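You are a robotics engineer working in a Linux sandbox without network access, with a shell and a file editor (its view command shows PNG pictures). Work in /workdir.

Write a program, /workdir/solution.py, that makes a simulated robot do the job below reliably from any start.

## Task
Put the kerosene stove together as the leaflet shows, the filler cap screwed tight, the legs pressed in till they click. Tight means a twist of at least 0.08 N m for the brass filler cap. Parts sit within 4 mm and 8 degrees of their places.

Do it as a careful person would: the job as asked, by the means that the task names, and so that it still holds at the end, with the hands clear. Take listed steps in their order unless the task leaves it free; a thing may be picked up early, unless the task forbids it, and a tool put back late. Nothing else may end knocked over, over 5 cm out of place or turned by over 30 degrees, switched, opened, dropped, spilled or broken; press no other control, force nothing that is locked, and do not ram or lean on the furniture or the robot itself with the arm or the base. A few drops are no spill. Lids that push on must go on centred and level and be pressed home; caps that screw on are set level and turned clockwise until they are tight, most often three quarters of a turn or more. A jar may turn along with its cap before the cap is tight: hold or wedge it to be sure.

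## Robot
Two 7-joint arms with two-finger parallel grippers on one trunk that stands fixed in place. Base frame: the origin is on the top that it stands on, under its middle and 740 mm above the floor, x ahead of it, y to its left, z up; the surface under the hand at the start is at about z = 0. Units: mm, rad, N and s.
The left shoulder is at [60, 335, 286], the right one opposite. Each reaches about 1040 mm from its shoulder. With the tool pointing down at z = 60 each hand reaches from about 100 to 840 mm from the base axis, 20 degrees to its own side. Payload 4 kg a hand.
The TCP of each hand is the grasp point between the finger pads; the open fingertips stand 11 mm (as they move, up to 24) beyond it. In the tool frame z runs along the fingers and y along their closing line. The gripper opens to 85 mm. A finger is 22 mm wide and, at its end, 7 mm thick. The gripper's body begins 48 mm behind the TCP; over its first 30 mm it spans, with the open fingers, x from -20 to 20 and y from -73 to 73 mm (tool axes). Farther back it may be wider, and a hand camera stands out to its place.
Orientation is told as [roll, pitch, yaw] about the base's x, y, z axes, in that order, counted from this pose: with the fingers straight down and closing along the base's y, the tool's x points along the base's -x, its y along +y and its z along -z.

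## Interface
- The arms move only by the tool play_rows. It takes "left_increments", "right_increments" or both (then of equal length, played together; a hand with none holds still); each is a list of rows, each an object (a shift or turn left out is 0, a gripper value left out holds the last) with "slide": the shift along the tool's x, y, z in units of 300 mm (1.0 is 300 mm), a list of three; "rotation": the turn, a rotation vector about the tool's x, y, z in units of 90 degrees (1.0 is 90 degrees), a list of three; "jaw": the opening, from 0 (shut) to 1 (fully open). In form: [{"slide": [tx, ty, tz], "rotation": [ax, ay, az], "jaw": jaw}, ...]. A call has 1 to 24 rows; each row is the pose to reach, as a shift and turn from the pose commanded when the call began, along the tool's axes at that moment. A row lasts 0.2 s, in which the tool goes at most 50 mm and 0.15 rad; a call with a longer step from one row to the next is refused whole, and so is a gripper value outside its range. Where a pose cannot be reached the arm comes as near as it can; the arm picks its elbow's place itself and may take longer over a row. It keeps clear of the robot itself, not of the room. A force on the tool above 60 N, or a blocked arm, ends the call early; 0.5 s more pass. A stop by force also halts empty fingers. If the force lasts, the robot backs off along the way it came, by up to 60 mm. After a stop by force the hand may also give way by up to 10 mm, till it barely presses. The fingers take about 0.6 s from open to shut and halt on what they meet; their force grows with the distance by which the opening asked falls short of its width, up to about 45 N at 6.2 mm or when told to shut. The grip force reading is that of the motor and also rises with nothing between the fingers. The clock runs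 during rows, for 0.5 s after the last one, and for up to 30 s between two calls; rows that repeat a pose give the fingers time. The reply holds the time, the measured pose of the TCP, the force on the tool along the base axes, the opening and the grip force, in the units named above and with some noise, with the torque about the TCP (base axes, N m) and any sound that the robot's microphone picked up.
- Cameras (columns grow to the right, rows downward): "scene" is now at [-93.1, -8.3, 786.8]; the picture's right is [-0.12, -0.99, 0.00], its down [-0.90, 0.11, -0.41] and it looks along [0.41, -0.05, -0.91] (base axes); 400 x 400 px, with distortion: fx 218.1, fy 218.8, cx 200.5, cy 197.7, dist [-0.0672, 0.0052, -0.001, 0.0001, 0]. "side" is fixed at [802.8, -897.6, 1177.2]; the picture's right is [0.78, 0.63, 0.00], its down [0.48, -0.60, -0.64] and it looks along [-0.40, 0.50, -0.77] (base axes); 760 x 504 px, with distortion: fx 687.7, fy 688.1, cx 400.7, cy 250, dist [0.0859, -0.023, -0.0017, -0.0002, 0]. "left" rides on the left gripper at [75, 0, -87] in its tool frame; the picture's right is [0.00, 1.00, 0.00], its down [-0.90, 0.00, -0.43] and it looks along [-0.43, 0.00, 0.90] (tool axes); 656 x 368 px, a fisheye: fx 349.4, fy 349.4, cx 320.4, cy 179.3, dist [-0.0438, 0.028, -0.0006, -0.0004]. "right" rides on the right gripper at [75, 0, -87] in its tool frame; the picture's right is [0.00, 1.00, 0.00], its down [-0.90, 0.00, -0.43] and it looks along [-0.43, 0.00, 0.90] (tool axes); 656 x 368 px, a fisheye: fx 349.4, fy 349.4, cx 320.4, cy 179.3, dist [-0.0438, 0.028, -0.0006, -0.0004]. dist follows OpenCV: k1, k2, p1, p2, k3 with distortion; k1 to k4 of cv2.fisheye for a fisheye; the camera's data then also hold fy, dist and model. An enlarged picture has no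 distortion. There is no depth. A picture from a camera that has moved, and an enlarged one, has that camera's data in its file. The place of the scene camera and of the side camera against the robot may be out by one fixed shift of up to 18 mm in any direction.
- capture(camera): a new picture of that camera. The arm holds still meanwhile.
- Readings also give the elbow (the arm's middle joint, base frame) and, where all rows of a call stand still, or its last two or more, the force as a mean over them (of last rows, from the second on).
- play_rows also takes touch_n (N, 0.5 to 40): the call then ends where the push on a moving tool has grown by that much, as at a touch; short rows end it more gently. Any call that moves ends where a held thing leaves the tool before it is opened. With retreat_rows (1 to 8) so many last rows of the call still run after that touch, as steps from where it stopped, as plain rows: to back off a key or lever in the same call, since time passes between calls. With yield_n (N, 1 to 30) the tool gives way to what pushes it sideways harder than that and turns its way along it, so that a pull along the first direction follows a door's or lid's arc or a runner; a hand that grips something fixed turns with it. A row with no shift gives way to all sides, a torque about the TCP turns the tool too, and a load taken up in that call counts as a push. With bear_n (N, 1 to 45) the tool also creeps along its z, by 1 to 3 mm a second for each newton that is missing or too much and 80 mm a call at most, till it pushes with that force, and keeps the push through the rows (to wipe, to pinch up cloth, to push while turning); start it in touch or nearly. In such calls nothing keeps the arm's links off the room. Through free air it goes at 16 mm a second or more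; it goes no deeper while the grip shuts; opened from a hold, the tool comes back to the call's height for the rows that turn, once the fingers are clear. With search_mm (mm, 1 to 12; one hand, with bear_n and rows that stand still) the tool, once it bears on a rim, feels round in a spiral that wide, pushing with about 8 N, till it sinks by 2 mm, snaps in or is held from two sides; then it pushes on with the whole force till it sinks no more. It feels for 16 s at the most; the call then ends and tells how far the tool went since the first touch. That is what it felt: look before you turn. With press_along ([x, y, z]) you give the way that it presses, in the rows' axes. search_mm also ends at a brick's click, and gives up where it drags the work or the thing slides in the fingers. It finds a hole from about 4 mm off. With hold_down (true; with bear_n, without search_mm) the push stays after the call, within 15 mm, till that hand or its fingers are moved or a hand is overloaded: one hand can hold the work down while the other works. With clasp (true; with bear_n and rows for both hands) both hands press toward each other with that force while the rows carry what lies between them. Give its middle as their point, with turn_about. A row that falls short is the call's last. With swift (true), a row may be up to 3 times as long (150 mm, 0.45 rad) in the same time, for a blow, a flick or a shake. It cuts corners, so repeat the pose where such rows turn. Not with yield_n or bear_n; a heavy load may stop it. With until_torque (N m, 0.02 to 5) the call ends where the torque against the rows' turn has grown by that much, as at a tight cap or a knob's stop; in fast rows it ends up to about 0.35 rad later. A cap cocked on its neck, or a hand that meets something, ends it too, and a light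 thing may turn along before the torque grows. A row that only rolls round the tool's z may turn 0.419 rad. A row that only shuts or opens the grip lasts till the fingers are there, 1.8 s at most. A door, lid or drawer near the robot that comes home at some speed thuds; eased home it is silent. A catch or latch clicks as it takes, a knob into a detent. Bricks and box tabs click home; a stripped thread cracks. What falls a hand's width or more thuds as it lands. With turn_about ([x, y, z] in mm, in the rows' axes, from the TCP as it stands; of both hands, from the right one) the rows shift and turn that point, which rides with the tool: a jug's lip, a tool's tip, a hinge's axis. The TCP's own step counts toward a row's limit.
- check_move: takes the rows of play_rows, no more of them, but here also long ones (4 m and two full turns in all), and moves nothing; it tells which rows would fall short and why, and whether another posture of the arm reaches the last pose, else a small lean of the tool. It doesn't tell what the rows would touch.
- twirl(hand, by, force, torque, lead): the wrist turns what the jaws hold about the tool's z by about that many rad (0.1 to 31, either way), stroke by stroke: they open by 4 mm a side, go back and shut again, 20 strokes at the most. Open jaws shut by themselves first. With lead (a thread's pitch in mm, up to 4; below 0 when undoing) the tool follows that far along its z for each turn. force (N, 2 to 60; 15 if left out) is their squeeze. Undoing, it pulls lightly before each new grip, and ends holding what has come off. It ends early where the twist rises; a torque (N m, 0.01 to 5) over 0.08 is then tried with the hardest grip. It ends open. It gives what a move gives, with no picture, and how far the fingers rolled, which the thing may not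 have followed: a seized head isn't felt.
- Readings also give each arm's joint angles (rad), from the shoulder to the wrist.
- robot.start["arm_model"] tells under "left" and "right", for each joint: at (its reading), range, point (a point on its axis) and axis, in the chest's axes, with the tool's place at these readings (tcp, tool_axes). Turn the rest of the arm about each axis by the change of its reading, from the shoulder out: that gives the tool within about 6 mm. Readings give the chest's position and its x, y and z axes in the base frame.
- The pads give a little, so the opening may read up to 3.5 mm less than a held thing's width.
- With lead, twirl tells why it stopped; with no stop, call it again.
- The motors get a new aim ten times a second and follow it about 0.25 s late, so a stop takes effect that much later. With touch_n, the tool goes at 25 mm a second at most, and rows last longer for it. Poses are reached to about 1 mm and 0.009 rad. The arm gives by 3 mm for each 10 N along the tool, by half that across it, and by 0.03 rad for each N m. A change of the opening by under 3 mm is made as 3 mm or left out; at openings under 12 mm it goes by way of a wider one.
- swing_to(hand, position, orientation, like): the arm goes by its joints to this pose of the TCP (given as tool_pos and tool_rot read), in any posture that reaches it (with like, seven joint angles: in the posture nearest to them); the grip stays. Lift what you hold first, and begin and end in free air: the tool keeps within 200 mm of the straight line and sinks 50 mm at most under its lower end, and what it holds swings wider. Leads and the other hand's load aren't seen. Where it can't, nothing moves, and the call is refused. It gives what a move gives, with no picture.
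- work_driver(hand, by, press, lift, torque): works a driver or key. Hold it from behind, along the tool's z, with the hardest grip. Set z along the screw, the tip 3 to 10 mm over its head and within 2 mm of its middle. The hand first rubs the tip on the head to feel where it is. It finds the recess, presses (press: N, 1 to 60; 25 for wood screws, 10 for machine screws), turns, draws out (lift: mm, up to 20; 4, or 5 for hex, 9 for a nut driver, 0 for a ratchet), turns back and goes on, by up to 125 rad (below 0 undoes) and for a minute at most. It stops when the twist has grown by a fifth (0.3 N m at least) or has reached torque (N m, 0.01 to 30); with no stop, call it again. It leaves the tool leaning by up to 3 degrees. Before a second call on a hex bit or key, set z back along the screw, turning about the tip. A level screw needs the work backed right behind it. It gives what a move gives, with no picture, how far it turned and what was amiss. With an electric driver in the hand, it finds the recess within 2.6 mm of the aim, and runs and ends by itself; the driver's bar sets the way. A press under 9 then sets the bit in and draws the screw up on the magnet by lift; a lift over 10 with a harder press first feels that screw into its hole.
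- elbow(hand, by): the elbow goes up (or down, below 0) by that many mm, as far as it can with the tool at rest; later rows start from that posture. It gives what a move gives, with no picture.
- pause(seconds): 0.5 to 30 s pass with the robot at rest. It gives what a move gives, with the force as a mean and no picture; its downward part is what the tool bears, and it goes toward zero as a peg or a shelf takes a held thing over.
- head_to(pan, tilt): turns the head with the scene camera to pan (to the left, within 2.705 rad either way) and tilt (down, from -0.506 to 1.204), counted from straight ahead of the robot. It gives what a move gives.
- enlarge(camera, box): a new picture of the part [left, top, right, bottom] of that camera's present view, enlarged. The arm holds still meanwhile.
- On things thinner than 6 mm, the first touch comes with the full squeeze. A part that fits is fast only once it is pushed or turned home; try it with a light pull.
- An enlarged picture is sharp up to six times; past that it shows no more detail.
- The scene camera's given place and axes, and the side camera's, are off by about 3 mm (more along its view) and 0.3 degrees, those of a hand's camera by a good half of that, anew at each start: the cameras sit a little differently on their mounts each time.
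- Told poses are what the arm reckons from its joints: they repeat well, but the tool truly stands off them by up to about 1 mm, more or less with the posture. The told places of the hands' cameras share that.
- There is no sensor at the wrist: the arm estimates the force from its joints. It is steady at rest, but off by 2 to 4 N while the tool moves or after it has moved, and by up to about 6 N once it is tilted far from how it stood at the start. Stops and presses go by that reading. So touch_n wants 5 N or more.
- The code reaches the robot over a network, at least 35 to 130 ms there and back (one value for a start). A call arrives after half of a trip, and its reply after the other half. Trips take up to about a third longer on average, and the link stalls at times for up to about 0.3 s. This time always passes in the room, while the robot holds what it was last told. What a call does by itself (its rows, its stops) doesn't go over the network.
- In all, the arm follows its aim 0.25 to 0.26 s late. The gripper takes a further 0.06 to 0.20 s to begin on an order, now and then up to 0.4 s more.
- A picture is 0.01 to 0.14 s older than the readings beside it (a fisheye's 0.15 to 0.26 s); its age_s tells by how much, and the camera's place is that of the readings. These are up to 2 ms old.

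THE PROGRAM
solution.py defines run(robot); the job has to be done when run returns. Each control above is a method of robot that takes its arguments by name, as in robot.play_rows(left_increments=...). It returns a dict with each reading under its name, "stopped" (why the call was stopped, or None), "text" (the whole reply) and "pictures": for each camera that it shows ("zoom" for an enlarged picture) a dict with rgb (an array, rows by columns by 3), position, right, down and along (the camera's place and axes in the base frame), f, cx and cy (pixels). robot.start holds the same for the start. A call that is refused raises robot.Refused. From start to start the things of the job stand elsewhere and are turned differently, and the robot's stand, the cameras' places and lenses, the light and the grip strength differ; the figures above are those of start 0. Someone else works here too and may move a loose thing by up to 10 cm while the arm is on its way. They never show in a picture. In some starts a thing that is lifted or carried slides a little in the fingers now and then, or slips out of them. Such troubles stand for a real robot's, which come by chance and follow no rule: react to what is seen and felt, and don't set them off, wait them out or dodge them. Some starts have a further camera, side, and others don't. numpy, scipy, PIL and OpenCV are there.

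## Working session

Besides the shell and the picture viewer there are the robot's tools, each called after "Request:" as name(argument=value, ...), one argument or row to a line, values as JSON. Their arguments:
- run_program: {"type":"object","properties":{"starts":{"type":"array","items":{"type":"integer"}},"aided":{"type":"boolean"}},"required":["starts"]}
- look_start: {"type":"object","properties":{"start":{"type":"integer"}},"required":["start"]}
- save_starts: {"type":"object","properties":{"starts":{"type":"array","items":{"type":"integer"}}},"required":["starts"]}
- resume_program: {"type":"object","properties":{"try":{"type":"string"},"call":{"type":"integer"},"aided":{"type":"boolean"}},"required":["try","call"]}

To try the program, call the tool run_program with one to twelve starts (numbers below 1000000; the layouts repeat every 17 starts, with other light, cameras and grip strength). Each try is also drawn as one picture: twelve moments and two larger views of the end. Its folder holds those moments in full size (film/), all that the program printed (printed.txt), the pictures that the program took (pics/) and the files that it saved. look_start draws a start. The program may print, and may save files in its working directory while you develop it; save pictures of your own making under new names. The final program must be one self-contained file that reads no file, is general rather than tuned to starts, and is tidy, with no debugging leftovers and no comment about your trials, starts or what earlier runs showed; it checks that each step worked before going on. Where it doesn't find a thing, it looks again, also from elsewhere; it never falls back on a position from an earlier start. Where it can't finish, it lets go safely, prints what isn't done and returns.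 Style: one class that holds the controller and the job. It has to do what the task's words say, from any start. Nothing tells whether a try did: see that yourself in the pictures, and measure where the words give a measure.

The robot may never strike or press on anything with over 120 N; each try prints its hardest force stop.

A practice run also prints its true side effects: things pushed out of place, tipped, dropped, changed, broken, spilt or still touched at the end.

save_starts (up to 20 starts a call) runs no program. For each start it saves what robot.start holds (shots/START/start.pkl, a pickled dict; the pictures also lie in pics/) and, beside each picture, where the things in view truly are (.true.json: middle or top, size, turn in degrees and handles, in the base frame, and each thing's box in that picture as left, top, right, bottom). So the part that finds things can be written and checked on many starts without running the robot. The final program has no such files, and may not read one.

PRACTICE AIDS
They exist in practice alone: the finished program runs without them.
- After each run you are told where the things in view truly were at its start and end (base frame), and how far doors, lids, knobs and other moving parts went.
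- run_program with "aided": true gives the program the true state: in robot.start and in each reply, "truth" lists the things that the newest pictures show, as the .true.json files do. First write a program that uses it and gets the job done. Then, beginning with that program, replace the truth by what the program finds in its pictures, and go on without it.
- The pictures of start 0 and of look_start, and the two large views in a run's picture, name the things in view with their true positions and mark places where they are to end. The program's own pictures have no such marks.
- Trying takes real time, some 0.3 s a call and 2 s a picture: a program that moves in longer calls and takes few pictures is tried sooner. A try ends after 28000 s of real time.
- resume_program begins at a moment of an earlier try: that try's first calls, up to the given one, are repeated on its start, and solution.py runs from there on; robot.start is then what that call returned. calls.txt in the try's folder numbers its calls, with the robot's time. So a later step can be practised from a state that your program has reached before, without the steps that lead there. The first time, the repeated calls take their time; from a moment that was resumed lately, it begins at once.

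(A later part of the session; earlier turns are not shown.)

Request:
run_program(
  starts=[1,6,3,8],
  aided=true,
)

```text
start 1: the program ran to its end; ended at 1050 s after 643 calls; force stops 0; side effects: none; picture: runs/022_start1/film.png
truly, at the start (base frame, mm): stiff wick middle [139.0, 103.0, 33.0], turned -84.0 degrees; stiff wick middle [179.0, 107.0, 33.0], turned -84.0 degrees; stiff wick middle [143.0, 64.0, 33.0], turned -84.0 degrees; stiff wick middle [183.0, 68.0, 33.0], turned -84.0 degrees; stiff wick middle [147.0, 24.0, 33.0], turned -84.0 degrees; stiff wick middle [187.0, 28.0, 33.0], turned -84.0 degrees; narrow flame tube middle [542.0, -4.0, 40.0], turned 2.0 degrees; brass flame spreader middle [266.0, 200.0, 13.0], turned 157.0 degrees; wide flame tube middle [392.0, 159.0, 44.0], turned -120.0 degrees; stove top ring middle [377.0, -348.0, 8.0], turned -90.0 degrees; iron pot rest middle [131.0, -476.0, 15.0], turned -8.0 degrees; iron pot rest middle [195.0, -562.0, 15.0], turned -132.0 degrees; iron pot rest middle [314.0, -585.0, 15.0], turned 49.0 degrees; brass filler cap middle [43.0, 215.0, 9.0], turned 166.0 degrees; stove leg middle [136.0, -270.0, 74.0], turned -56.0 degrees; stove leg middle [161.0, -307.0, 74.0], turned -56.0 degrees
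truly, at the end (base frame, mm): stiff wick middle [322.0, -129.0, 79.0], turned -119.0 degrees; stiff wick middle [293.0, -146.0, 79.0], turned -116.0 degrees; stiff wick middle [263.0, -128.0, 79.0], turned -125.0 degrees; stiff wick middle [263.0, -95.0, 79.0], turned -105.0 degrees; stiff wick middle [292.0, -77.0, 79.0], turned -104.0 degrees; stiff wick middle [322.0, -95.0, 79.0], turned -105.0 degrees; narrow flame tube middle [293.0, -112.0, 119.0], turned -28.0 degrees; brass flame spreader middle [293.0, -111.0, 165.0], turned 126.0 degrees; wide flame tube middle [293.0, -111.0, 123.0], turned -92.0 degrees; stove top ring middle [292.0, -111.0, 184.0], turned -88.0 degrees; iron pot rest middle [322.0, -59.0, 197.0], turned 62.0 degrees; iron pot rest middle [231.0, -113.0, 197.0], turned -179.0 degrees; iron pot rest middle [324.0, -163.0, 197.0], turned -59.0 degrees; brass filler cap middle [206.0, -112.0, 59.0], turned -71.0 degrees; stove leg middle [367.0, -111.0, 120.0], turned -121.0 degrees; stove leg middle [254.0, -47.0, 120.0], turned -14.0 degrees
The stove is together.

start 6: the program ran to its end; ended at 1463 s after 885 calls; force stops 0; side effects: none; picture: runs/022_start6/film.png
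truly, at the start (base frame, mm): stiff wick middle [164.0, 323.0, 33.0], turned -125.0 degrees; stiff wick middle [196.0, 300.0, 33.0], turned -125.0 degrees; stiff wick middle [141.0, 291.0, 33.0], turned -125.0 degrees; stiff wick middle [173.0, 268.0, 33.0], turned -125.0 degrees; stiff wick middle [118.0, 258.0, 33.0], turned -125.0 degrees; stiff wick middle [150.0, 235.0, 33.0], turned -125.0 degrees; narrow flame tube middle [384.0, 289.0, 40.0], turned -144.0 degrees; brass flame spreader middle [41.0, 431.0, 13.0], turned -43.0 degrees; wide flame tube middle [363.0, 406.0, 44.0], turned 55.0 degrees; stove top ring middle [341.0, -101.0, 8.0], turned -90.0 degrees; iron pot rest middle [177.0, -323.0, 15.0], turned 141.0 degrees; iron pot rest middle [29.0, -106.0, 15.0], turned -41.0 degrees; iron pot rest middle [121.0, -211.0, 15.0], turned -66.0 degrees; brass filler cap middle [138.0, 520.0, 9.0], turned -96.0 degrees; stove leg middle [146.0, 23.0, 74.0], turned -119.0 degrees; stove leg middle [124.0, -17.0, 74.0], turned -119.0 degrees
truly, at the end (base frame, mm): stiff wick middle [285.0, 118.0, 79.0], turned -67.0 degrees; stiff wick middle [226.0, 152.0, 79.0], turned -126.0 degrees; stiff wick middle [255.0, 101.0, 79.0], turned -89.0 degrees; stiff wick middle [256.0, 169.0, 79.0], turned -136.0 degrees; stiff wick middle [226.0, 118.0, 79.0], turned -75.0 degrees; stiff wick middle [285.0, 152.0, 79.0], turned -141.0 degrees; narrow flame tube middle [256.0, 135.0, 119.0], turned 172.0 degrees; brass flame spreader middle [53.0, 471.0, 13.0], turned 48.0 degrees; wide flame tube middle [363.0, 406.0, 44.0], turned 55.0 degrees; stove top ring middle [341.0, -101.0, 8.0], turned -90.0 degrees; iron pot rest middle [177.0, -323.0, 15.0],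 turned 141.0 degrees; iron pot rest middle [29.0, -106.0, 15.0], turned -41.0 degrees; iron pot rest middle [121.0, -211.0, 15.0], turned -66.0 degrees; brass filler cap middle [170.0, 135.0, 59.0], turned -168.0 degrees; stove leg middle [146.0, 23.0, 74.0], turned -119.0 degrees; stove leg middle [124.0, -17.0, 74.0], turned -119.0 degrees
the right hand fell short
the narrow tube is not where it was
the narrow tube is not where it was
the spreader slipped out of the left hand
the narrow tube is not where it was
the narrow tube is not where it was
the narrow tube is not where it was
the narrow tube is not where it was
the spreader does not go down where it should
the narrow tube is not where it was
giving up on the spreader
Not done: spreader, wide tube, leg, leg, leg, ring, rest, rest, rest

start 3: the program ran to its end; ended at 1161 s after 676 calls; force stops 0; side effects: none; picture: runs/022_start3/film.png
truly, at the start (base frame, mm): stiff wick middle [256.0, -245.0, 33.0], turned -20.0 degrees; stiff wick middle [269.0, -208.0, 33.0], turned -20.0 degrees; stiff wick middle [293.0, -259.0, 33.0], turned -20.0 degrees; stiff wick middle [307.0, -221.0, 33.0], turned -20.0 degrees; stiff wick middle [331.0, -273.0, 33.0], turned -20.0 degrees; stiff wick middle [344.0, -235.0, 33.0], turned -20.0 degrees; narrow flame tube middle [34.0, 165.0, 40.0], turned 87.0 degrees; brass flame spreader middle [49.0, -102.0, 13.0], turned 8.0 degrees; wide flame tube middle [190.0, 1.0, 44.0], turned 101.0 degrees; stove top ring middle [702.0, 23.0, 8.0], turned 0.0 degrees; iron pot rest middle [851.0, -84.0, 15.0], turned 44.0 degrees; iron pot rest middle [756.0, -254.0, 15.0], turned -149.0 degrees; iron pot rest middle [901.0, -263.0, 15.0],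 turned -52.0 degrees; brass filler cap middle [331.0, 147.0, 9.0], turned 111.0 degrees; stove leg middle [578.0, -205.0, 74.0], turned -28.0 degrees; stove leg middle [618.0, -226.0, 74.0], turned -28.0 degrees
truly, at the end (base frame, mm): stiff wick middle [486.0, -35.0, 79.0], turned 14.0 degrees; stiff wick middle [452.0, -92.0, 79.0], turned -1.0 degrees; stiff wick middle [503.0, -64.0, 79.0], turned -4.0 degrees; stiff wick middle [435.0, -63.0, 79.0], turned -2.0 degrees; stiff wick middle [486.0, -93.0, 79.0], turned -2.0 degrees; stiff wick middle [452.0, -34.0, 79.0], turned -2.0 degrees; narrow flame tube middle [470.0, -63.0, 119.0], turned 28.0 degrees; brass flame spreader middle [470.0, -63.0, 165.0], turned 54.0 degrees; wide flame tube middle [470.0, -63.0, 123.0], turned 137.0 degrees; stove top ring middle [469.0, -64.0, 184.0], turned -1.0 degrees; iron pot rest middle [468.0, -125.0, 197.0], turned -91.0 degrees; iron pot rest middle [417.0, -32.0, 197.0], turned 149.0 degrees; iron pot rest middle [521.0, -34.0, 197.0], turned 29.0 degrees; brass filler cap middle [468.0, -149.0, 59.0], turned 83.0 degrees; stove leg middle [470.0, 11.0, 120.0], turned 60.0 degrees; stove leg middle [404.0, -100.0, 120.0], turned 163.0 degrees
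the left hand was stopped: stopped (left hand): the arm was blocked (upper arm on something outside); the commanded pose is now the measured one
the spreader slipped out of the left hand
the left hand has no free way
the ring slipped out of the right hand
The stove is together.

start 8: the program ran to its end; ended at 1043 s after 642 calls; force stops 0; side effects: none; picture: runs/022_start8/film.png
truly, at the start (base frame, mm): stiff wick middle [103.0, 250.0, 33.0], turned -74.0 degrees; stiff wick middle [142.0, 261.0, 33.0], turned -74.0 degrees; stiff wick middle [114.0, 212.0, 33.0], turned -74.0 degrees; stiff wick middle [153.0, 223.0, 33.0], turned -74.0 degrees; stiff wick middle [125.0, 174.0, 33.0], turned -74.0 degrees; stiff wick middle [164.0, 185.0, 33.0], turned -74.0 degrees; narrow flame tube middle [413.0, 212.0, 40.0], turned 69.0 degrees; brass flame spreader middle [248.0, 500.0, 13.0], turned 113.0 degrees; wide flame tube middle [402.0, 384.0, 44.0], turned -47.0 degrees; stove top ring middle [377.0, -207.0, 8.0], turned -90.0 degrees; iron pot rest middle [227.0, -326.0, 15.0], turned 128.0 degrees; iron pot rest middle [386.0, -450.0, 15.0], turned -13.0 degrees; iron pot rest middle [295.0, -440.0, 15.0], turned 16.0 degrees; brass filler cap middle [179.0, 398.0, 9.0], turned -131.0 degrees; stove leg middle [216.0, -149.0, 74.0], turned -107.0 degrees; stove leg middle [203.0, -192.0, 74.0], turned -107.0 degrees
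truly, at the end (base frame, mm): stiff wick middle [323.0, 11.0, 79.0], turned -59.0 degrees; stiff wick middle [293.0, -6.0, 79.0], turned 31.0 degrees; stiff wick middle [264.0, 11.0, 79.0], turned -105.0 degrees; stiff wick middle [263.0, 46.0, 79.0], turned -89.0 degrees; stiff wick middle [293.0, 62.0, 79.0], turned -85.0 degrees; stiff wick middle [322.0, 46.0, 79.0], turned -105.0 degrees; narrow flame tube middle [293.0, 28.0, 119.0], turned 70.0 degrees; brass flame spreader middle [293.0, 27.0, 165.0], turned 23.0 degrees; wide flame tube middle [293.0, 27.0, 123.0], turned -136.0 degrees; stove top ring middle [293.0, 28.0, 184.0], turned -89.0 degrees; iron pot rest middle [322.0, 81.0, 197.0], turned 60.0 degrees; iron pot rest middle [324.0, -24.0, 197.0], turned -58.0 degrees; iron pot rest middle [232.0, 26.0, 197.0], turned -179.0 degrees; brass filler cap middle [207.0, 28.0, 59.0], turned -73.0 degrees; stove leg middle [368.0, 28.0, 120.0], turned 30.0 degrees; stove leg middle [255.0, 93.0, 120.0], turned 75.0 degrees
The stove is together.
```

```bash
cd /workdir/dev; ls; wc -l src/*.py; cat say.sh; cat brief.sh; ./say.sh 022
```

```text
ba.py
base.py
brief.sh
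build.sh
dv.py
ed.py
k0.py
m1.py
m2.py
m3.py
m4.py
meas.py
mont.py
off.py
say.sh
src
src_016
state.sh
stove.py
t1.py
t2.py
t_a.py
t_b.py
t_dbg.py
t_state.py
t_survey.py
x1.py
zs.py
  411 src/a_geometry.py
  158 src/b_vision.py
  270 src/b_vision2.py
   76 src/c_arm.py
   58 src/d_grips.py
  465 src/e_class.py
  459 src/f_parts.py
 1897 total
#!/bin/bash
# say.sh run : troubles only
for d in /workdir/runs/$1*; do echo "=== $d"; grep -E '^(END|SAY|REFUSED|ANYWHERE|FAULT|Traceback|.*Error)|left the|search_mm|thud|crack|blocked|overload' $d/log.txt | sed 's/; the commanded pose now.*got//; s/ F \[[^]]*\]//' | cut -c1-${2:-220}; done
#!/bin/bash
# brief.sh run : events only
for d in /workdir/runs/$1*; do echo "=== $d"; grep -E '^(PLAN|TRUTH|END|SAY|REFUSED|ANYWHERE|FAULT|Traceback|.*Error)|twirl|left the|heard|search_mm|thud|crack|sound|blocked|overload' $d/log.txt | sed 's/; the commanded pose now.*got//; s/ F \[[^]]*\]//' | cut -c1-${2:-300}; done
=== /workdir/runs/022_start1
  #112 220.8 play_ r [209.7, -111.4, 85.5] [-0.004, -0.276, -2.885] w 26.7 {'bear_n': 9, 'press_along': [0.2753944551081661, 0.008651865019188847, 0.9612923797302078], 'search_mm': 3.5}  the right tool went since the fir
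  #542 881.0 play_ l [254.5, -48.8, 200.4] [-0.014, -0.005, 0.538] w 39.6 {'bear_n': 9, 'press_along': [0.008999878500492074, -0.0019999176672676824, 0.9999575003550405], 'search_mm': 3.5}  the left tool went since the f
  #603 974.5 play_ r [224.4, -114.7, 218.8] [-0.026, 0.0, -3.121] w 8.8 {'bear_n': 9, 'press_along': [-5.421010862427522e-20, 0.02599707076567654, 0.9996620190402375], 'search_mm': 3.5}  the right tool went since the fir
  #632 1021.3 play_ r [328.3, -169.0, 219.8] [0.0, 0.0, -1.023] w 8.8 {'bear_n': 9, 'press_along': [0.0, 0.004999979166692708, 0.9999875000260415], 'search_mm': 3.5}  the right tool went since the first touch: [0.6, 0.4,
SAY The stove is together.
END cpu 109.304755353 clock 1050.0
=== /workdir/runs/022_start3
  #28 37.4 swing l [152.8, 154.1, 411.7] [-0.033, 0.309, 1.29] w 85.1  [0.74, -0.431, 0.047, 1.881, -0.25, 1.534, 1.141] the left upper arm leant on something, up to 29 N | stops so far: 1 | stopped (left hand): the arm 
SAY the left hand was stopped: stopped (left hand): the arm was blocked (upper arm on something outside); the commanded pose is now the measured one
  #361 588.8 play_ l [47.8, -102.6, 152.5] [-0.003, 0.0, 1.574] w 0.0   stops so far: 1 | stopped in row 4 (left hand): the held thing left the tool; the commanded pose is now the measured one
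SAY the spreader slipped out of the left hand
SAY the left hand has no free way
  #430 720.7 play_ l [487.2, -23.6, 186.1] [0.037, -0.002, 2.623] w 2.5 {'bear_n': 9, 'press_along': [-0.002999995500002025, -0.03799068436821628, 0.9992735901284665], 'search_mm': 3.5}  the left tool went since the firs
SAY the ring slipped out of the right hand
ANYWHERE ring [110, 111, 112, 113] merit 0.69 [465.43 -65.47 183.38] axis [0. 0. 1.] 36.4s
  #665 1132.9 play_ r [528.2, -47.7, 215.2] [0.007, 0.541, -1.065] w 42.8 {'bear_n': 9, 'press_along': [-0.5124195471623564, 0.0034349317891441133, 0.8587283673720867], 'search_mm': 3.5}  the right tool went since the fi
SAY The stove is together.
END cpu 161.035924834 clock 1161.2
=== /workdir/runs/022_start6
SAY the right hand fell short
SAY the narrow tube is not where it was
REFUSED swing_to {'hand': 'left', 'position': [253.0707825501031, 134.48208730901166, 252.89995956522472], 'orientation': [4.440892098500626e-16, 1.2239999999999998, 0.5211117585027113], 'like': [-0.15215412808474665, 0.
SAY the narrow tube is not where it was
ANYWHERE narrow tube [91, 92, 93, 94] merit 0.73 [255.59 135.72 119.16] axis [-0. -0.  1.] 12.6s
REFUSED swing_to {'hand': 'left', 'position': [261.53988116971755, 135.30029563780016, 223.59999608289291], 'orientation': [0.001999999999999714, 1.2269999999999999, 0.0013123707035618548], 'like': [0.37391474328228425, 
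  #508 816.6 play_ l [226.2, 393.9, 192.5] [-0.595, -1.096, -1.956] w 0.0   heard: thud | stopped in row 2 (left hand): the held thing left the tool; the commanded pose is now the measured one
SAY the spreader slipped out of the left hand
SAY the narrow tube is not where it was
SAY the narrow tube is not where it was
ANYWHERE narrow tube [109, 110, 111, 112] merit 0.73 [255.54 135.89 119.16] axis [-0. -0.  1.] 13.8s
REFUSED swing_to {'hand': 'left', 'position': [260.10160353438636, 138.54511939245452, 252.89996045322923], 'orientation': [0.003000000000000058, 1.222, 0.5307610300438823], 'like': [-0.1622312753556402, 0.73214131331530
SAY the narrow tube is not where it was
REFUSED swing_to {'hand': 'left', 'position': [66.5550402534221, 471.9956283459068, 234.08542777489703], 'orientation': [-0.0286954343449857, 1.223614483210095, 0.2391512029331275], 'like': [-0.33717420586749797, 0.64143
REFUSED swing_to {'hand': 'left', 'position': [261.1790580532943, 135.29796316536778, 222.79999609301882], 'orientation': [0.0030000000000002217, 1.2240000000000002, 0.0031450845337737793], 'like': [0.3739911254479099, 0
SAY the narrow tube is not where it was
REFUSED swing_to {'hand': 'left', 'position': [67.19380295268675, 471.8120125972754, 229.00221147700864], 'orientation': [0.01895630182716801, 1.2193746908884893, 0.27996374784546346], 'like': [-0.332185440921996, 0.6500
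  #754 1245.1 play_ l [68.5, 475.0, 35.3] [0.007, 1.229, 0.278] w 15.6 {'bear_n': 9, 'press_along': [-0.9390993563190673, -0.006872456741156288, 0.34357701945772473], 'search_mm': 3.5}  the left tool went since the first
SAY the spreader does not go down where it should
ANYWHERE narrow tube [122, 123, 124, 125] merit 0.73 [255.4  135.75 119.04] axis [ 0.  0. -1.] 14.2s
ANYWHERE spreader [127, 128, 129, 130] merit 0.58 [ 53.22 471.91  10.61] axis [-0.  0.  1.] 10.2s
REFUSED swing_to {'hand': 'left', 'position': [197.43186436982938, 312.4458705745961, 219.14611405207359], 'orientation': [0.21777341065546496, -1.1146511288780045, -2.3173514606489563], 'like': [-0.5402487858008934, 0.5
REFUSED swing_to {'hand': 'left', 'position': [256.2436204970571, 141.07711473730916, 252.69998912331295], 'orientation': [0.0003299398157350364, 1.2268269448504099, 1.3080656008446332], 'like': [-0.33176501708482736, 0.
SAY the narrow tube is not where it was
REFUSED swing_to {'hand': 'left', 'position': [65.73278372870612, 484.2673176683659, 228.33724754492445], 'orientation': [-0.043296942482838996, 1.2267934501583864, 0.747146086115987], 'like': [-0.7711418569484426, 0.718
SAY giving up on the spreader
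SAY Not done: spreader, wide tube, leg, leg, leg, ring, rest, rest, rest
END cpu 194.824534559 clock 1462.6
=== /workdir/runs/022_start8
  #572 921.7 play_ l [326.4, 87.8, 219.7] [-0.003, -0.007, 1.044] w 8.8 {'bear_n': 9, 'press_along': [0.009999833334166664, -0.004999729169817692, 0.9999375010677004], 'search_mm': 3.5}  the left tool went since the firs
  #602 971.4 play_ r [223.5, 25.3, 219.0] [0.005, -0.002, 0.012] w 8.8 {'bear_n': 9, 'press_along': [-0.004999979166692708, -0.0019999736667356835, 0.9999855000517083], 'search_mm': 3.5}  the right tool went since the fi
SAY The stove is together.
END cpu 111.078022192 clock 1042.5
```

```bash
cd /workdir/dev; cat src/a_geometry.py src/c_arm.py src/d_grips.py
```

```text
"""Put the kerosene stove together as its leaflet shows.

The parts are found by fitting models of their shapes to the pictures of the hand cameras.
Grasps and paths are planned against the same models.  Units are mm, rad and N.
"""
from functools import lru_cache
from types import SimpleNamespace as Record

import cv2
import numpy as np
from scipy.ndimage import map_coordinates, uniform_filter
from scipy.spatial import cKDTree
from scipy.spatial.transform import Rotation

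X, Y, Z = np.eye(3)
DOWN = np.diag([-1.0, 1.0, -1.0])
HANDS = ("left", "right")
DEG = np.pi / 180
SURE = 0.2  # the merit from which a thing counts as found
FINEST = 0.22  # mm to a pixel; the models are no truer than that


# ---------------------------------------------------------------- poses

def turn(axis, angle):
    """The rotation about an axis by an angle, or one for each of many angles."""
    angle = np.asarray(angle, float)
    matrices = Rotation.from_rotvec(angle.reshape(-1, 1) * axis).as_matrix()
    return matrices.reshape(angle.shape + (3, 3))


def frame(position=(0, 0, 0), rotation=np.eye(3)):
    """A pose as a 4 x 4 matrix, or a stack of them."""
    position, rotation = np.asarray(position, float), np.asarray(rotation, float)
    pose = np.zeros(np.broadcast_shapes(position.shape[:-1], rotation.shape[:-2]) + (4, 4))
    pose[..., :3, :3], pose[..., :3, 3], pose[..., 3, 3] = rotation, position, 1
    return pose


def inverse(pose):
    return np.linalg.inv(pose)


def carried(pose, points):
    """Points of a pose's frame, told in the frame around it."""
    points = np.asarray(points, float)
    if points.ndim == 1:
        return pose[..., :3, :3] @ points + pose[..., :3, 3]
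    return points @ np.swapaxes(pose[..., :3, :3], -1, -2) + pose[..., None, :3, 3]


def shifted(pose, shift):
    return frame(shift) @ pose


def twisted(pose, twist, pivot):
    """A pose shifted by twist[:3] and turned about the pivot by the vector twist[3:]."""
    rotation = Rotation.from_rotvec(twist[..., 3:]).as_matrix()
    return frame(pivot + twist[..., :3] - rotation @ pivot, rotation) @ pose


def angle_between(a, b):
    return np.arccos(np.clip(np.dot(a, b) / np.linalg.norm(a) / np.linalg.norm(b), -1, 1))


def unit(vector):
    return vector / np.linalg.norm(vector)


def polar(radius, angle, z=0.0):
    return np.array([radius * np.cos(angle), radius * np.sin(angle), z])


# ---------------------------------------------------------------- shapes

def solid(polygon, half=None, at=(0, 0, 0), yaw=0.0, cut=False, sharp=True):
    """A polygon in (x, z), turned about z or, with half, drawn out that far each way along y.

    A cut is taken out of the solids before it.  Only sharp solids have edges worth fitting.
    """
    polygon = np.array(polygon, float)
    outlines = [polygon] if half else [polygon, polygon * (-1, 1)]
    low, high = np.vstack(outlines).min(0), np.vstack(outlines).max(0)
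    cell = max(0.2, (high - low).max() / 400)
    origin = low - 12
    columns, rows = np.ceil((high + 12 - origin) / cell).astype(int)
    mask = np.zeros((rows, columns), np.uint8)
    for outline in outlines:
        cv2.fillPoly(mask, [np.round((outline - origin) / cell * 16).astype(np.int32)], 1, shift=4)
    field = cell * (cv2.distanceTransform(1 - mask, cv2.DIST_L2, 5)
                    - np.maximum(cv2.distanceTransform(mask, cv2.DIST_L2, 5) - 1, 0))
    depth = half or high[0]
    pose = frame(at, turn(Z, yaw))
    corners = [(x, y, z) for x in (low[0], high[0]) for y in (-depth, depth) for z in (low[1], high[1])]
    return Record(polygon=polygon, half=half, pose=pose, back=inverse(pose), cut=cut, sharp=sharp,
                  field=field, origin=origin, cell=cell, corners=carried(pose, corners))


def box(x, y, z, **more):
    return solid([(x[0], z[0]), (x[1], z[0]), (x[1], z[1]), (x[0], z[1])], half=y, **more)


def tube(inner, outer, bottom, top, **more):
    return solid([(inner, bottom), (outer, bottom), (outer, top), (inner, top)], **more)


def solid_distance(part, points):
    x, y, z = np.moveaxis(carried(part.back, points), -1, 0)
    u = ((x if part.half else np.hypot(x, y)) - part.origin[0]) / part.cell
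    v = (z - part.origin[1]) / part.cell
    column = np.clip(u + 0.5, 0, part.field.shape[1] - 1).astype(int)
    row = np.clip(v + 0.5, 0, part.field.shape[0] - 1).astype(int)
    beyond = np.maximum(np.hypot(u - column, v - row) - 1, 0) * part.cell
    flat = part.field[row, column] + beyond
    if not part.half:
        return flat
    side = np.abs(y) - part.half
    return np.where((flat > 0) & (side > 0), np.hypot(flat, side), np.maximum(flat, side))


def distance(model, points):
    """How far points of a model's frame lie outside it; below zero inside."""
    result = np.full(len(points), np.inf)
    for part in model.solids:
        found = solid_distance(part, points)
        result = np.maximum(result, -found) if part.cut else np.minimum(result, found)
    return result


def skin(model, spacing):
    """For each solid of a model, points about that far apart on its surface."""
    patches = []
    for part in model.solids:
        if part.cut:
            continue
        lines = []
        for a, b in zip(part.polygon, np.roll(part.polygon, -1, 0)):
            for x, z in np.linspace(a, b, int(np.linalg.norm(b - a) / spacing) + 1, endpoint=False):
                if part.half:
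                    across = np.linspace(-part.half, part.half, int(2 * part.half / spacing) + 2)
                    line = [(x, y, z) for y in across]
                else:
                    around = np.linspace(0, 2 * np.pi, int(2 * np.pi * x / spacing) + 4, endpoint=False)
                    line = [polar(x, angle, z) for angle in around]
                lines += line
        patches.append(carried(part.pose, lines))
    return patches


def shape(solids, colours=(), fold=0):
    """A model made of solids.  fold tells how often it repeats in a turn about z; 0 is round."""
    corners = np.vstack([part.corners for part in solids if not part.cut])
    low, high = corners.min(0), corners.max(0)
    model = Record(solids=solids, colours=colours, fold=fold, low=low, high=high,
                   centre=(low + high) / 2, size=(high - low).max(), radius=np.linalg.norm(high - low) / 2)
    model.patches = skin(model, max(4.0, model.size / 20))
    model.skin = np.vstack(model.patches)
    if colours:
        rim = 4 + model.size / 20
        points = np.random.default_rng(0).uniform(low - 2 * rim, high + 2 * rim, (20000, 3))
        away = distance(model, points)
        model.core = points[away < 0][:60]
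        model.halo = points[(away > rim) & (away < 2 * rim) & (points[:, 2] > 0)][:60]
    return model


def joined(members, colours=(), fold=1):
    """One model for several, each given with its pose."""
    solids = [Record(**{**vars(part), "pose": pose @ part.pose, "back": inverse(pose @ part.pose),
                        "corners": carried(pose, part.corners)})
              for model, pose in members for part in model.solids]
    return shape(solids, colours, fold)


def resting(model, rotation):
    """The pose of a model that is turned so and set on the table."""
    return frame(-Z * (model.skin @ rotation.T)[:, 2].min(), rotation)


def spins(model):
    """The turns about its z that leave a model as it is."""
    return frame(rotation=turn(Z, np.linspace(0, 2 * np.pi, model.fold or 24, endpoint=False)))


def sole(model):
    """Points on the underside of a model."""
    points = model.skin[model.skin[:, 2] < 1.6]
    return points[::len(points) // 40 + 1]


def outline(model, eye, spacing):
    """Points on the edges and contours of a model as seen from the eye, and their directions."""
    points, directions = [], []
    for part in model.solids:
        if not part.sharp:
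            continue
        lines, arcs = [], []
        ex, ey, ez = carried(part.back, eye)
        for (x0, z0), (x1, z1) in zip(part.polygon, np.roll(part.polygon, -1, 0)):
            if part.half:
                h = part.half
                lines += [((x0, -h, z0), (x0, h, z0)), ((x0, h, z0), (x1, h, z1)), ((x0, -h, z0), (x1, -h, z1))]
                continue
            if x0 > 0:
                count = int(np.clip(2 * np.pi * x0 / spacing, 16, 72))
                angle = np.linspace(0, 2 * np.pi, count, endpoint=False)
                c, s = np.cos(angle), np.sin(angle)
                arcs.append((np.stack([x0 * c, x0 * s, z0 + 0 * c], 1), np.stack([-s, c, 0 * c], 1)))
            if abs(z1 - z0) > 3 and x0 > 0:
                cosine = (x0 + (x1 - x0) * (ez - z0) / (z1 - z0)) / (np.hypot(ex, ey) + 1e-6)
                for sign in (1, -1) if abs(cosine) < 1 else ():
                    angle = np.arctan2(ey, ex) + sign * np.arccos(cosine)
                    lines.append((polar(x0, angle, z0), polar(x1, angle, z1)))
        for a, b in np.array(lines).reshape(-1, 2, 3):
            length = np.linalg.norm(b - a)
            count = int(min(length / spacing + 0.5, 40))
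            along = (np.arange(count)[:, None] + 1) / (count + 1)
            arcs.append((a + along * (b - a), np.tile((b - a) / length, (count, 1))))
        points += [carried(part.pose, p) for p, _ in arcs]
        directions += [d @ part.pose[:3, :3].T for _, d in arcs]
    return np.vstack(points), np.vstack(directions)


def hidden(points, eye, things):
    """Which points one of the things hides from the eye."""
    result = np.zeros(len(points), bool)
    for thing in things:
        model, back = thing.model, inverse(thing.pose)
        start = carried(back, points)
        ray = carried(back, eye) - start
        length = np.linalg.norm(ray, axis=1)
        ray = ray / length[:, None] + 1e-9
        bounds = np.stack([(model.low - start) / ray, (model.high - start) / ray])
        gone, end = np.maximum(bounds.min(0).max(1), 0.5), np.minimum(bounds.max(0).min(1), length - 25)
        active = np.flatnonzero((gone < end) & ~result)
        while len(active):
            away = distance(model, start[active] + gone[active, None] * ray[active])
            result[active[away < -0.35]] = True
            gone[active] += np.maximum(0.8 * away, 1.0)
            active = active[(away >= -0.35) & (gone[active] < end[active])]
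    return result


def box_distance(model, points):
    """A quick lower bound of how far points of a model's frame lie outside it."""
    x, y, z = (np.abs(points - model.centre) - (model.high - model.centre)).T
    return np.maximum(np.maximum(x, y), z)


def gaps(points, things, reach):
    """For each point, the distance to the table or the nearest thing, counted up to reach."""
    result = np.minimum(points[:, 2], reach)
    for thing in things:
        local = carried(inverse(thing.pose), points)
        near = box_distance(thing.model, local) < result
        result[near] = np.minimum(result[near], distance(thing.model, local[near]))
    return result


def gap(points, things, radius=0.0, reach=60.0):
    """The least distance from balls at the points to the things, counted up to reach."""
    radius = np.broadcast_to(radius, points.shape[:-1]).ravel()
    points, least = points.reshape(-1, 3), reach
    low, high = points.min(0) - radius.max(), points.max(0) + radius.max()
    for thing in things:
        centre = middle(thing)
        if np.linalg.norm(centre - np.clip(centre, low, high)) < thing.model.radius + max(least, 0):
            local = carried(inverse(thing.pose), points)
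            near = box_distance(thing.model, local) - radius < least
            if near.any():
                least = min(least, (distance(thing.model, local[near]) - radius[near]).min())
    return least


# ---------------------------------------------------------------- the stove and the robot

WICK_SEATS = [polar(34, (30 + 60 * k) * DEG, 50) for k in range(6)]
LEG_SEATS = [polar(75, 120 * k * DEG, 52) for k in range(3)]
NECK = polar(86, np.pi, 62)
TRAY_FLOOR = 79.0
POCKETS = [frame(polar(70.7, (60 + 120 * k) * DEG, 6), turn(Z, (60 + 120 * k) * DEG)) for k in range(3)]

MODELS = {
    "tank": shape(
        [solid([(0, 0), (105, 0), (105, 46), (101, 50), (0, 50)], sharp=False),
         solid([(0, 75), (53, 75), (53, 87), (47.8, 87), (47.8, 79), (20.2, 79), (20.2, 84), (18, 87), (0, 87)]),
         solid([(0, 50), (9, 50), (9, 60.8), (8, 62), (6.2, 62), (0, 62)], at=NECK * (1, 1, 0))]
        + [tube(4.3, 6.5, 50, 89, at=seat * (1, 1, 0)) for seat in WICK_SEATS]
        + [tube(4.3, 9, 50, 64, at=seat * (1, 1, 0)) for seat in LEG_SEATS],
        ("green", "pale", "dark"), fold=1),
    "leaflet": shape(
        [solid([(-97, 0), (97, 0), (38, 265)], half=210)], ("pale", "green", "dark"), fold=1),
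    "ring": shape(
        [solid([(52, 0), (92, 0), (92, 14), (89, 14), (89, 6), (52, 6)])]
        + [box((-14.7, 14.7), 8, (0, 9), at=p[:3, 3], yaw=np.arctan2(p[1, 3], p[0, 3])) for p in POCKETS]
        + [box((-11.85, 11.85), 5.15, (0, 9), at=p[:3, 3], yaw=np.arctan2(p[1, 3], p[0, 3]), cut=True) for p in POCKETS]
        + [tube(0, 4.85, 0, 6, at=seat * (1, 1, 0), cut=True) for seat in LEG_SEATS],
        ("green", "pale"), fold=3),
    "wick block": shape([box((-57, 57), 37, (0, 28))], ("yellow",), fold=2),
    "leg block": shape([box((-62, 62), 17, (0, 17.5))], ("yellow",), fold=2),
    "wide tube": shape([tube(42.8, 47, 0, 88)], ("steel",)),
    "narrow tube": shape([tube(21, 24, 0, 80)], ("steel",)),
    "spreader": shape(
        [solid([(0, 0), (19, 0), (20.3, 1.5), (20.3, 7), (25, 7), (25, 10), (8, 10), (8, 23.3), (6.5, 25), (0, 25)])],
        ("yellow",)),
    "cap": shape([solid([(0, 12), (10.5, 12), (10.5, 0), (13.25, 0), (13.25, 18), (0, 18)])], ("yellow",)),
    "rest": shape(
        [solid([(-9.8, 0), (9.8, 0), (11, 1.2), (11, 26.4), (7.4, 30), (-11, 30), (-32, 30), (-32, 25.2),
                (-11, 16.4), (-11, 1.2)], half=4.45)], ("dark",), fold=1),
    "leg": shape(
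        [solid([(0, 0), (2.8, 0), (3.8, 1.5), (3.8, 12), (9, 12), (9, 19.7), (6.5, 19.7), (6.5, 124), (3.8, 124),
                (3.8, 131), (2, 136), (0, 136)])], ("dark",)),
    "wick": shape([solid([(0, 0), (3, 0), (3.9, 1.5), (3.9, 56), (3, 58), (0, 58)])], ("pale",)),
}

# The wicks and the legs come standing in the holes of wooden blocks.
HOLES = {"wick": [(x, y, 4) for x in (-40, 0, 40) for y in (-20, 20)], "leg": [(x, 0, 6) for x in (-45, 0, 45)]}
REVERSIBLE = ("wick", "narrow tube", "wide tube")

# The tilts about y, in degrees, at which a part can come to rest on the table, the handiest first.
TILTS = {"cap": (0, 90, 180), "wick": (90,), "leg": (91.3,), "narrow tube": (0, 90), "wide tube": (0, 90),
         "spreader": (0, 139, 180), "ring": (0,), "rest": (0, -48.8, 90, 180)}
STANCES = {kind: [resting(MODELS[kind], turn(Y, tilt * DEG)) for tilt in tilts] for kind, tilts in TILTS.items()}
STANCES["rest"][3:3] = [resting(MODELS["rest"], turn(X, side * DEG)) for side in (90, -90)]

# The leaflet's steps: the part, what takes it, its place there, and how deep it goes in.
STEPS = ([("cap", "tank", frame(NECK - 6 * Z), 6)]
         + [("wick", "tank", frame(seat), 39) for seat in WICK_SEATS]
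         + [("narrow tube", "tank", frame(TRAY_FLOOR * Z), 8), ("spreader", "narrow tube", frame(73 * Z), 7),
            ("wide tube", "tank", frame(TRAY_FLOOR * Z), 8)]
         + [("leg", "tank", frame(seat), 12) for seat in LEG_SEATS]
         + [("ring", "leg", frame(176 * Z), 12)]
         + [("rest", "ring", pocket, 9) for pocket in POCKETS])

MAST = Record(kind="mast", pose=frame(), model=shape(
    [tube(0, 52, 0, 85), box((-115, 75), 30, (85, 125)),
     solid([(-22, 105), (22, 105), (-128, 800), (-172, 800)], half=22)]))

LINKS = [shape([tube(0, radius, -30, length + 40)])
         for radius, length in ((50, 286), (54, 421), (50, 314), (45, 150))]


def new_thing(kind, pose=np.eye(4), block=None):
    """A thing on the table.  It is fitted once it is on the stove, and strayed if it lies on or against others."""
    return Record(kind=kind, model=MODELS[kind], pose=pose, block=block, fitted=kind == "tank",
                  strayed=False, doubted=False)


def middle(thing):
    return carried(thing.pose, thing.model.centre)


def surface(thing):
    return carried(thing.pose, thing.model.skin)


def crown(thing):
    """The point just over a thing's middle."""
    return np.append(middle(thing)[:2], surface(thing)[:, 2].max() + 3)


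def group(members, stances=(np.eye(4),)):
    """One thing that stands for several which keep their places against the first."""
    first = members[0]
    places = [inverse(first.pose) @ member.pose for member in members]
    colours = tuple({colour for member in members for colour in member.model.colours})
    model = joined([(m.model, place) for m, place in zip(members, places)], colours) if members[1:] else first.model
    return Record(kind=first.kind, model=model, pose=first.pose, members=members, places=places, stances=stances)


def stand(kind):
    """A block with all its pins."""
    block = new_thing(kind + " block")
    return group([block] + [new_thing(kind, frame(hole), block) for hole in HOLES[kind]])


def upended(thing):
    """The pose of a thing with its ends swapped."""
    return thing.pose @ frame(2 * thing.model.centre, turn(X, np.pi))


def is_at(thing, seat, slack=3.0):
    """Whether a thing is within so many mm, and twice as many degrees, of a seat."""
    miss = middle(thing) - carried(seat, thing.model.centre)
    askew = angle_between(thing.pose[:3, 2], seat[:3, 2])
    if thing.model.fold:
        askew = Rotation.from_matrix((inverse(seat @ spins(thing.model)) @ thing.pose)[:, :3, :3]).magnitude().min()
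    return max(np.linalg.norm(miss[:2]), abs(miss[2]), askew / DEG / 2) < slack


def finger_reach(opening):
    """How far the fingertips stand beyond the TCP at an opening."""
    return np.sqrt(57.0 ** 2 - ((opening - 11) / 2) ** 2) - 32.2


@lru_cache
def hand_model(opening):
    """The gripper with its camera, in the tool frame."""
    tip, inner = finger_reach(opening), opening / 2
    solids = [box((-42, 42), 21, (-100, -48), yaw=np.pi / 2), tube(0, 39, -200, -100),
              box((-56, -31), 18, (-120, -82)), box((37, 100), 15, (-125, -80)), box((30, 81), 46, (-168, -135))]
    for yaw in (np.pi / 2, -np.pi / 2):
        link = [(inner, tip - 38), (inner + 15, tip - 38), (inner + 32, tip - 46),
                (68 + inner / 7, tip - 95), (38, -100), (inner / 3 + 5, -60)]
        solids += [box((inner, inner + 7), 11, (tip - 38, tip), yaw=yaw),
                   box((inner + 7, inner + 14), 8, (tip - 38, tip - 7), yaw=yaw),
                   solid(link, half=17, yaw=yaw)]
    model = shape(solids)
    fingers = np.vstack(skin(model, 3.0))
    model.skin = np.vstack([fingers[fingers[:, 2] > tip - 40], model.skin[model.skin[:, 2] <= tip - 40]])
    return model


# ---------------------------------------------------------------- arm kinematics

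def arm_geometry(model, chest):
    """An arm's joints with all its readings at zero."""
    points, axes = np.array(model["point"] + [model["tcp"]]), np.array(model["axis"])
    tool = np.array(model["tool_axes"]).T
    for joint in reversed(range(7)):
        back = turn(axes[joint], -model["at"][joint])
        points[joint + 1:] = (points[joint + 1:] - points[joint]) @ back.T + points[joint]
        axes[joint + 1:], tool = axes[joint + 1:] @ back.T, back @ tool
    return Record(points=points + chest, axes=axes.round(), tool=tool.round(), limits=np.array(model["range"]))


def forward(arm, joints):
    """For each set of joint angles, the places of the joints and the pose of the tool."""
    joints = np.atleast_2d(joints)
    rotation, places = np.eye(3), [np.tile(arm.points[0], (len(joints), 1))]
    for joint in range(7):
        rotation = rotation @ turn(arm.axes[joint], joints[:, joint])
        places.append(places[-1] + rotation @ (arm.points[joint + 1] - arm.points[joint]))
    return np.stack(places, 1), frame(places[-1], rotation @ arm.tool)


def postures(arm, tool):
    """Joint angles that reach a tool pose, and for each set how awkward it is."""
    upper, fore, wrist = np.diff(arm.points[[1, 3, 5, 7], 2])
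    aim = tool[:3, 3] - wrist * tool[:3, 2] - arm.points[1]
    if not 240 < np.linalg.norm(aim) < upper + fore - 6:
        return np.zeros((0, 7)), np.zeros(0)
    swivel, flip, fold = (grid.ravel() for grid in np.meshgrid(np.arange(-60, 61, 15) * DEG, (1, -1), (1, -1)))
    aim = np.tile(aim, (len(swivel), 1))
    for _ in range(3):
        span = np.linalg.norm(aim, axis=1, keepdims=True)
        line, span = aim / span, np.clip(span, upper - fore + 1, upper + fore - 0.01)
        up = Z - line * line[:, 2:]
        up /= np.linalg.norm(up, axis=1, keepdims=True)
        out = np.cos(swivel)[:, None] * up + np.sin(swivel)[:, None] * np.cross(line, up)
        along = (upper ** 2 - fore ** 2 + span ** 2) / (2 * span)
        elbow = along * line + np.sqrt(upper ** 2 - along ** 2) * out
        q1, q2 = np.arctan2(flip * elbow[:, 1], flip * elbow[:, 0]), flip * np.arccos(np.clip(elbow[:, 2] / upper, -1, 1))
        shoulder = turn(Z, q1) @ turn(Y, q2)
        forearm = np.einsum("nji,nj->ni", shoulder, line * span - elbow) / fore
        q3, q4 = np.arctan2(forearm[:, 1], forearm[:, 0]), np.arccos(np.clip(forearm[:, 2], -1, 1))
        rest = np.swapaxes(shoulder @ turn(Z, q3) @ turn(Y, q4), 1, 2) @ tool[:3, :3] @ arm.tool.T
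        q5, q6 = np.arctan2(fold * rest[:, 1, 2], fold * rest[:, 0, 2]), fold * np.arccos(np.clip(rest[:, 2, 2], -1, 1))
        q7 = np.arctan2(fold * rest[:, 2, 1], -fold * rest[:, 2, 0])
        joints = np.stack([q1, q2, q3, q4, q5, q6, q7], 1) * arm.axes.sum(1)
        miss = tool[:3, 3] - forward(arm, joints)[1][:, :3, 3]
        aim = aim + miss
    room = np.minimum(joints - arm.limits[:, 0], arm.limits[:, 1] - joints).min(1)
    awkward = 2 * swivel ** 2 + 3 * np.maximum(0.4 - room, 0) + 0.4 * (np.abs(q3) + np.abs(q5)) + (fold < 0)
    good = (np.linalg.norm(miss, axis=1) < 2) & (room > 0.06)
    return joints[good], awkward[good]


def arm_balls(places):
    """The centres and radii of balls that cover an arm, from the places of its joints."""
    links = [(places[:, 0] * (1, 1, 0), places[:, 1], 6), (places[:, 1], places[:, 3], 8),
             (places[:, 3], places[:, 5], 7), (places[:, 5], places[:, 6], 4)]
    centres = np.concatenate([np.linspace(a, b, count, axis=1) for a, b, count in links], 1)
    return centres, np.repeat([52.0, 58.0, 52.0, 46.0], [count for _, _, count in links])


def arm_things(arm, joints):
    """An arm's links as things that stand in the way."""
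    places = forward(arm, joints)[0][0]
    ends = [places[0] * (1, 1, 0), *places[[1, 3, 5, 6]]]
    return [Record(kind="arm", model=model, pose=frame(a, Rotation.align_vectors([b - a], [Z])[0].as_matrix()))
            for model, a, b in zip(LINKS, ends, ends[1:])]


def tool_pose(position, yaw, lean=0.0):
    """The tool pointing down with its camera looking toward yaw, its fingers leaning that way."""
    return frame(position, turn(Z, yaw) @ turn(Y, -lean) @ DOWN)


# ---------------------------------------------------------------- grips

LEANS = (0, 15, 30, 45, 60, 70, 80, 90)
BEYOND = (105, 120, 135, 150, 165, 180)


def both_ways(leans):
    return sorted({side * lean * DEG for lean in leans for side in (1, -1)})


def pinch(at, width, spare, yaw=0.0, leans=LEANS, past=7.0, rise=5.0, cost=0.0):
    """Grips on a point of a part that is so wide there, with the fingertips reaching past it.

    spare is by how much the fingers open beyond that width to come and go.  As they lean,
    their hold rises along the part.
    """
    return [Record(tool=tool_pose(np.array(at) + rise * abs(np.sin(lean)) * Z, yaw, lean)
                   @ frame((0, 0, past - finger_reach(width))), width=width, spare=spare, cost=cost)
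            for lean in both_ways(leans)]


def nip(at, width, spare, bite, yaw=0.0, leans=(70, 80, 90), cost=1.0):
    """Grips on a slim part that lies on its side: a corner of the fingers reaches bite past its axis."""
    grips = []
    for lean in both_ways(leans):
        sine, cosine = abs(np.sin(lean)), np.cos(lean) + 1e-9
        corner = (bite * np.sign(lean), 0, (min(bite * sine / cosine, 22 * sine) - bite * cosine / sine) / 2)
        tool = tool_pose(at + turn(Z, yaw) @ corner, yaw, lean) @ frame((11 * np.sign(lean), 0, -finger_reach(width)))
        grips.append(Record(tool=tool, width=width, spare=spare, cost=cost + 2 * cosine))
    return grips


def endwise(length, bite):
    """A grip on the two ends of a slim part that lies on its side."""
    tool = frame(length / 2 * Z, turn(X, np.pi / 2)) @ frame((0, 0, bite - finger_reach(length)))
    return [Record(tool=tool, width=length, spare=10, cost=4.0)]


GRIPS = {
    "cap": pinch((0, 0, 12), 26.8, 12) + pinch((0, 0, 7), 26.8, 12, leans=(45, 90) + BEYOND, past=3, rise=0, cost=1),
    "wick": (pinch((0, 0, 50), 7.8, 9) + nip((0, 0, 52), 7.8, 9, 2.9) + nip((0, 0, 29), 7.8, 9, 2.9)
             + pinch((0, 0, 29), 7.8, 9, leans=LEANS[4:], past=5, rise=0, cost=1) + endwise(58, 2.9)),
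    "narrow tube": pinch((0, 0, 62), 48.2, 14) + pinch((0, 22.3, 75), 6, 9, leans=LEANS[:3], cost=3),
    "spreader": pinch((0, 0, 18), 16, 12) + pinch((0, 0, 10), 50, 12, leans=LEANS + BEYOND, rise=0, cost=2),
    "wide tube": [grip for side in (1, -1) for grip in pinch((0, 44.3 * side, 84.5), 5.5, 8, leans=LEANS[:2])
                  + pinch((0, 43.3 * side, 80), 7.5, 12, leans=LEANS[2:5], rise=0, cost=1)],
    "leg": pinch((0, 0, 91), 13, 9) + [grip for z in (105, 75, 45) for grip in nip((0, 0, z), 13, 9, 5.8, leans=LEANS[3:])],
    "ring": [grip for angle in np.array([0, 30, 60, 90]) * DEG for side in (-90, 90)
             for grip in pinch(polar(71.4, angle, 8.2), 41.2, 12, angle + side * DEG, LEANS[:4])],
    "rest": [grip for yaw in (0, np.pi) for grip in pinch((-3, 0, 20), 8.9, 10, yaw)
             + pinch((0, 0, 14), 8.9, 10, yaw, LEANS[3:] + BEYOND, past=2, rise=0, cost=2)
             + nip((-10.5, 0, 26.5), 43, 10, 3.5, yaw + np.pi / 2, LEANS[3:], cost=2)
             + nip((-10.5, 0, 26.5), 43, 10, 9, yaw + np.pi / 2, LEANS[2:], cost=2)],
}
TURNING_GRIP = pinch((0, 0, 13), 26.8, 10, leans=(0,))[0]
PRESSING_GRIP = pinch((0, 0, 134.5), 7.6, 12, leans=(0,))[0]
```

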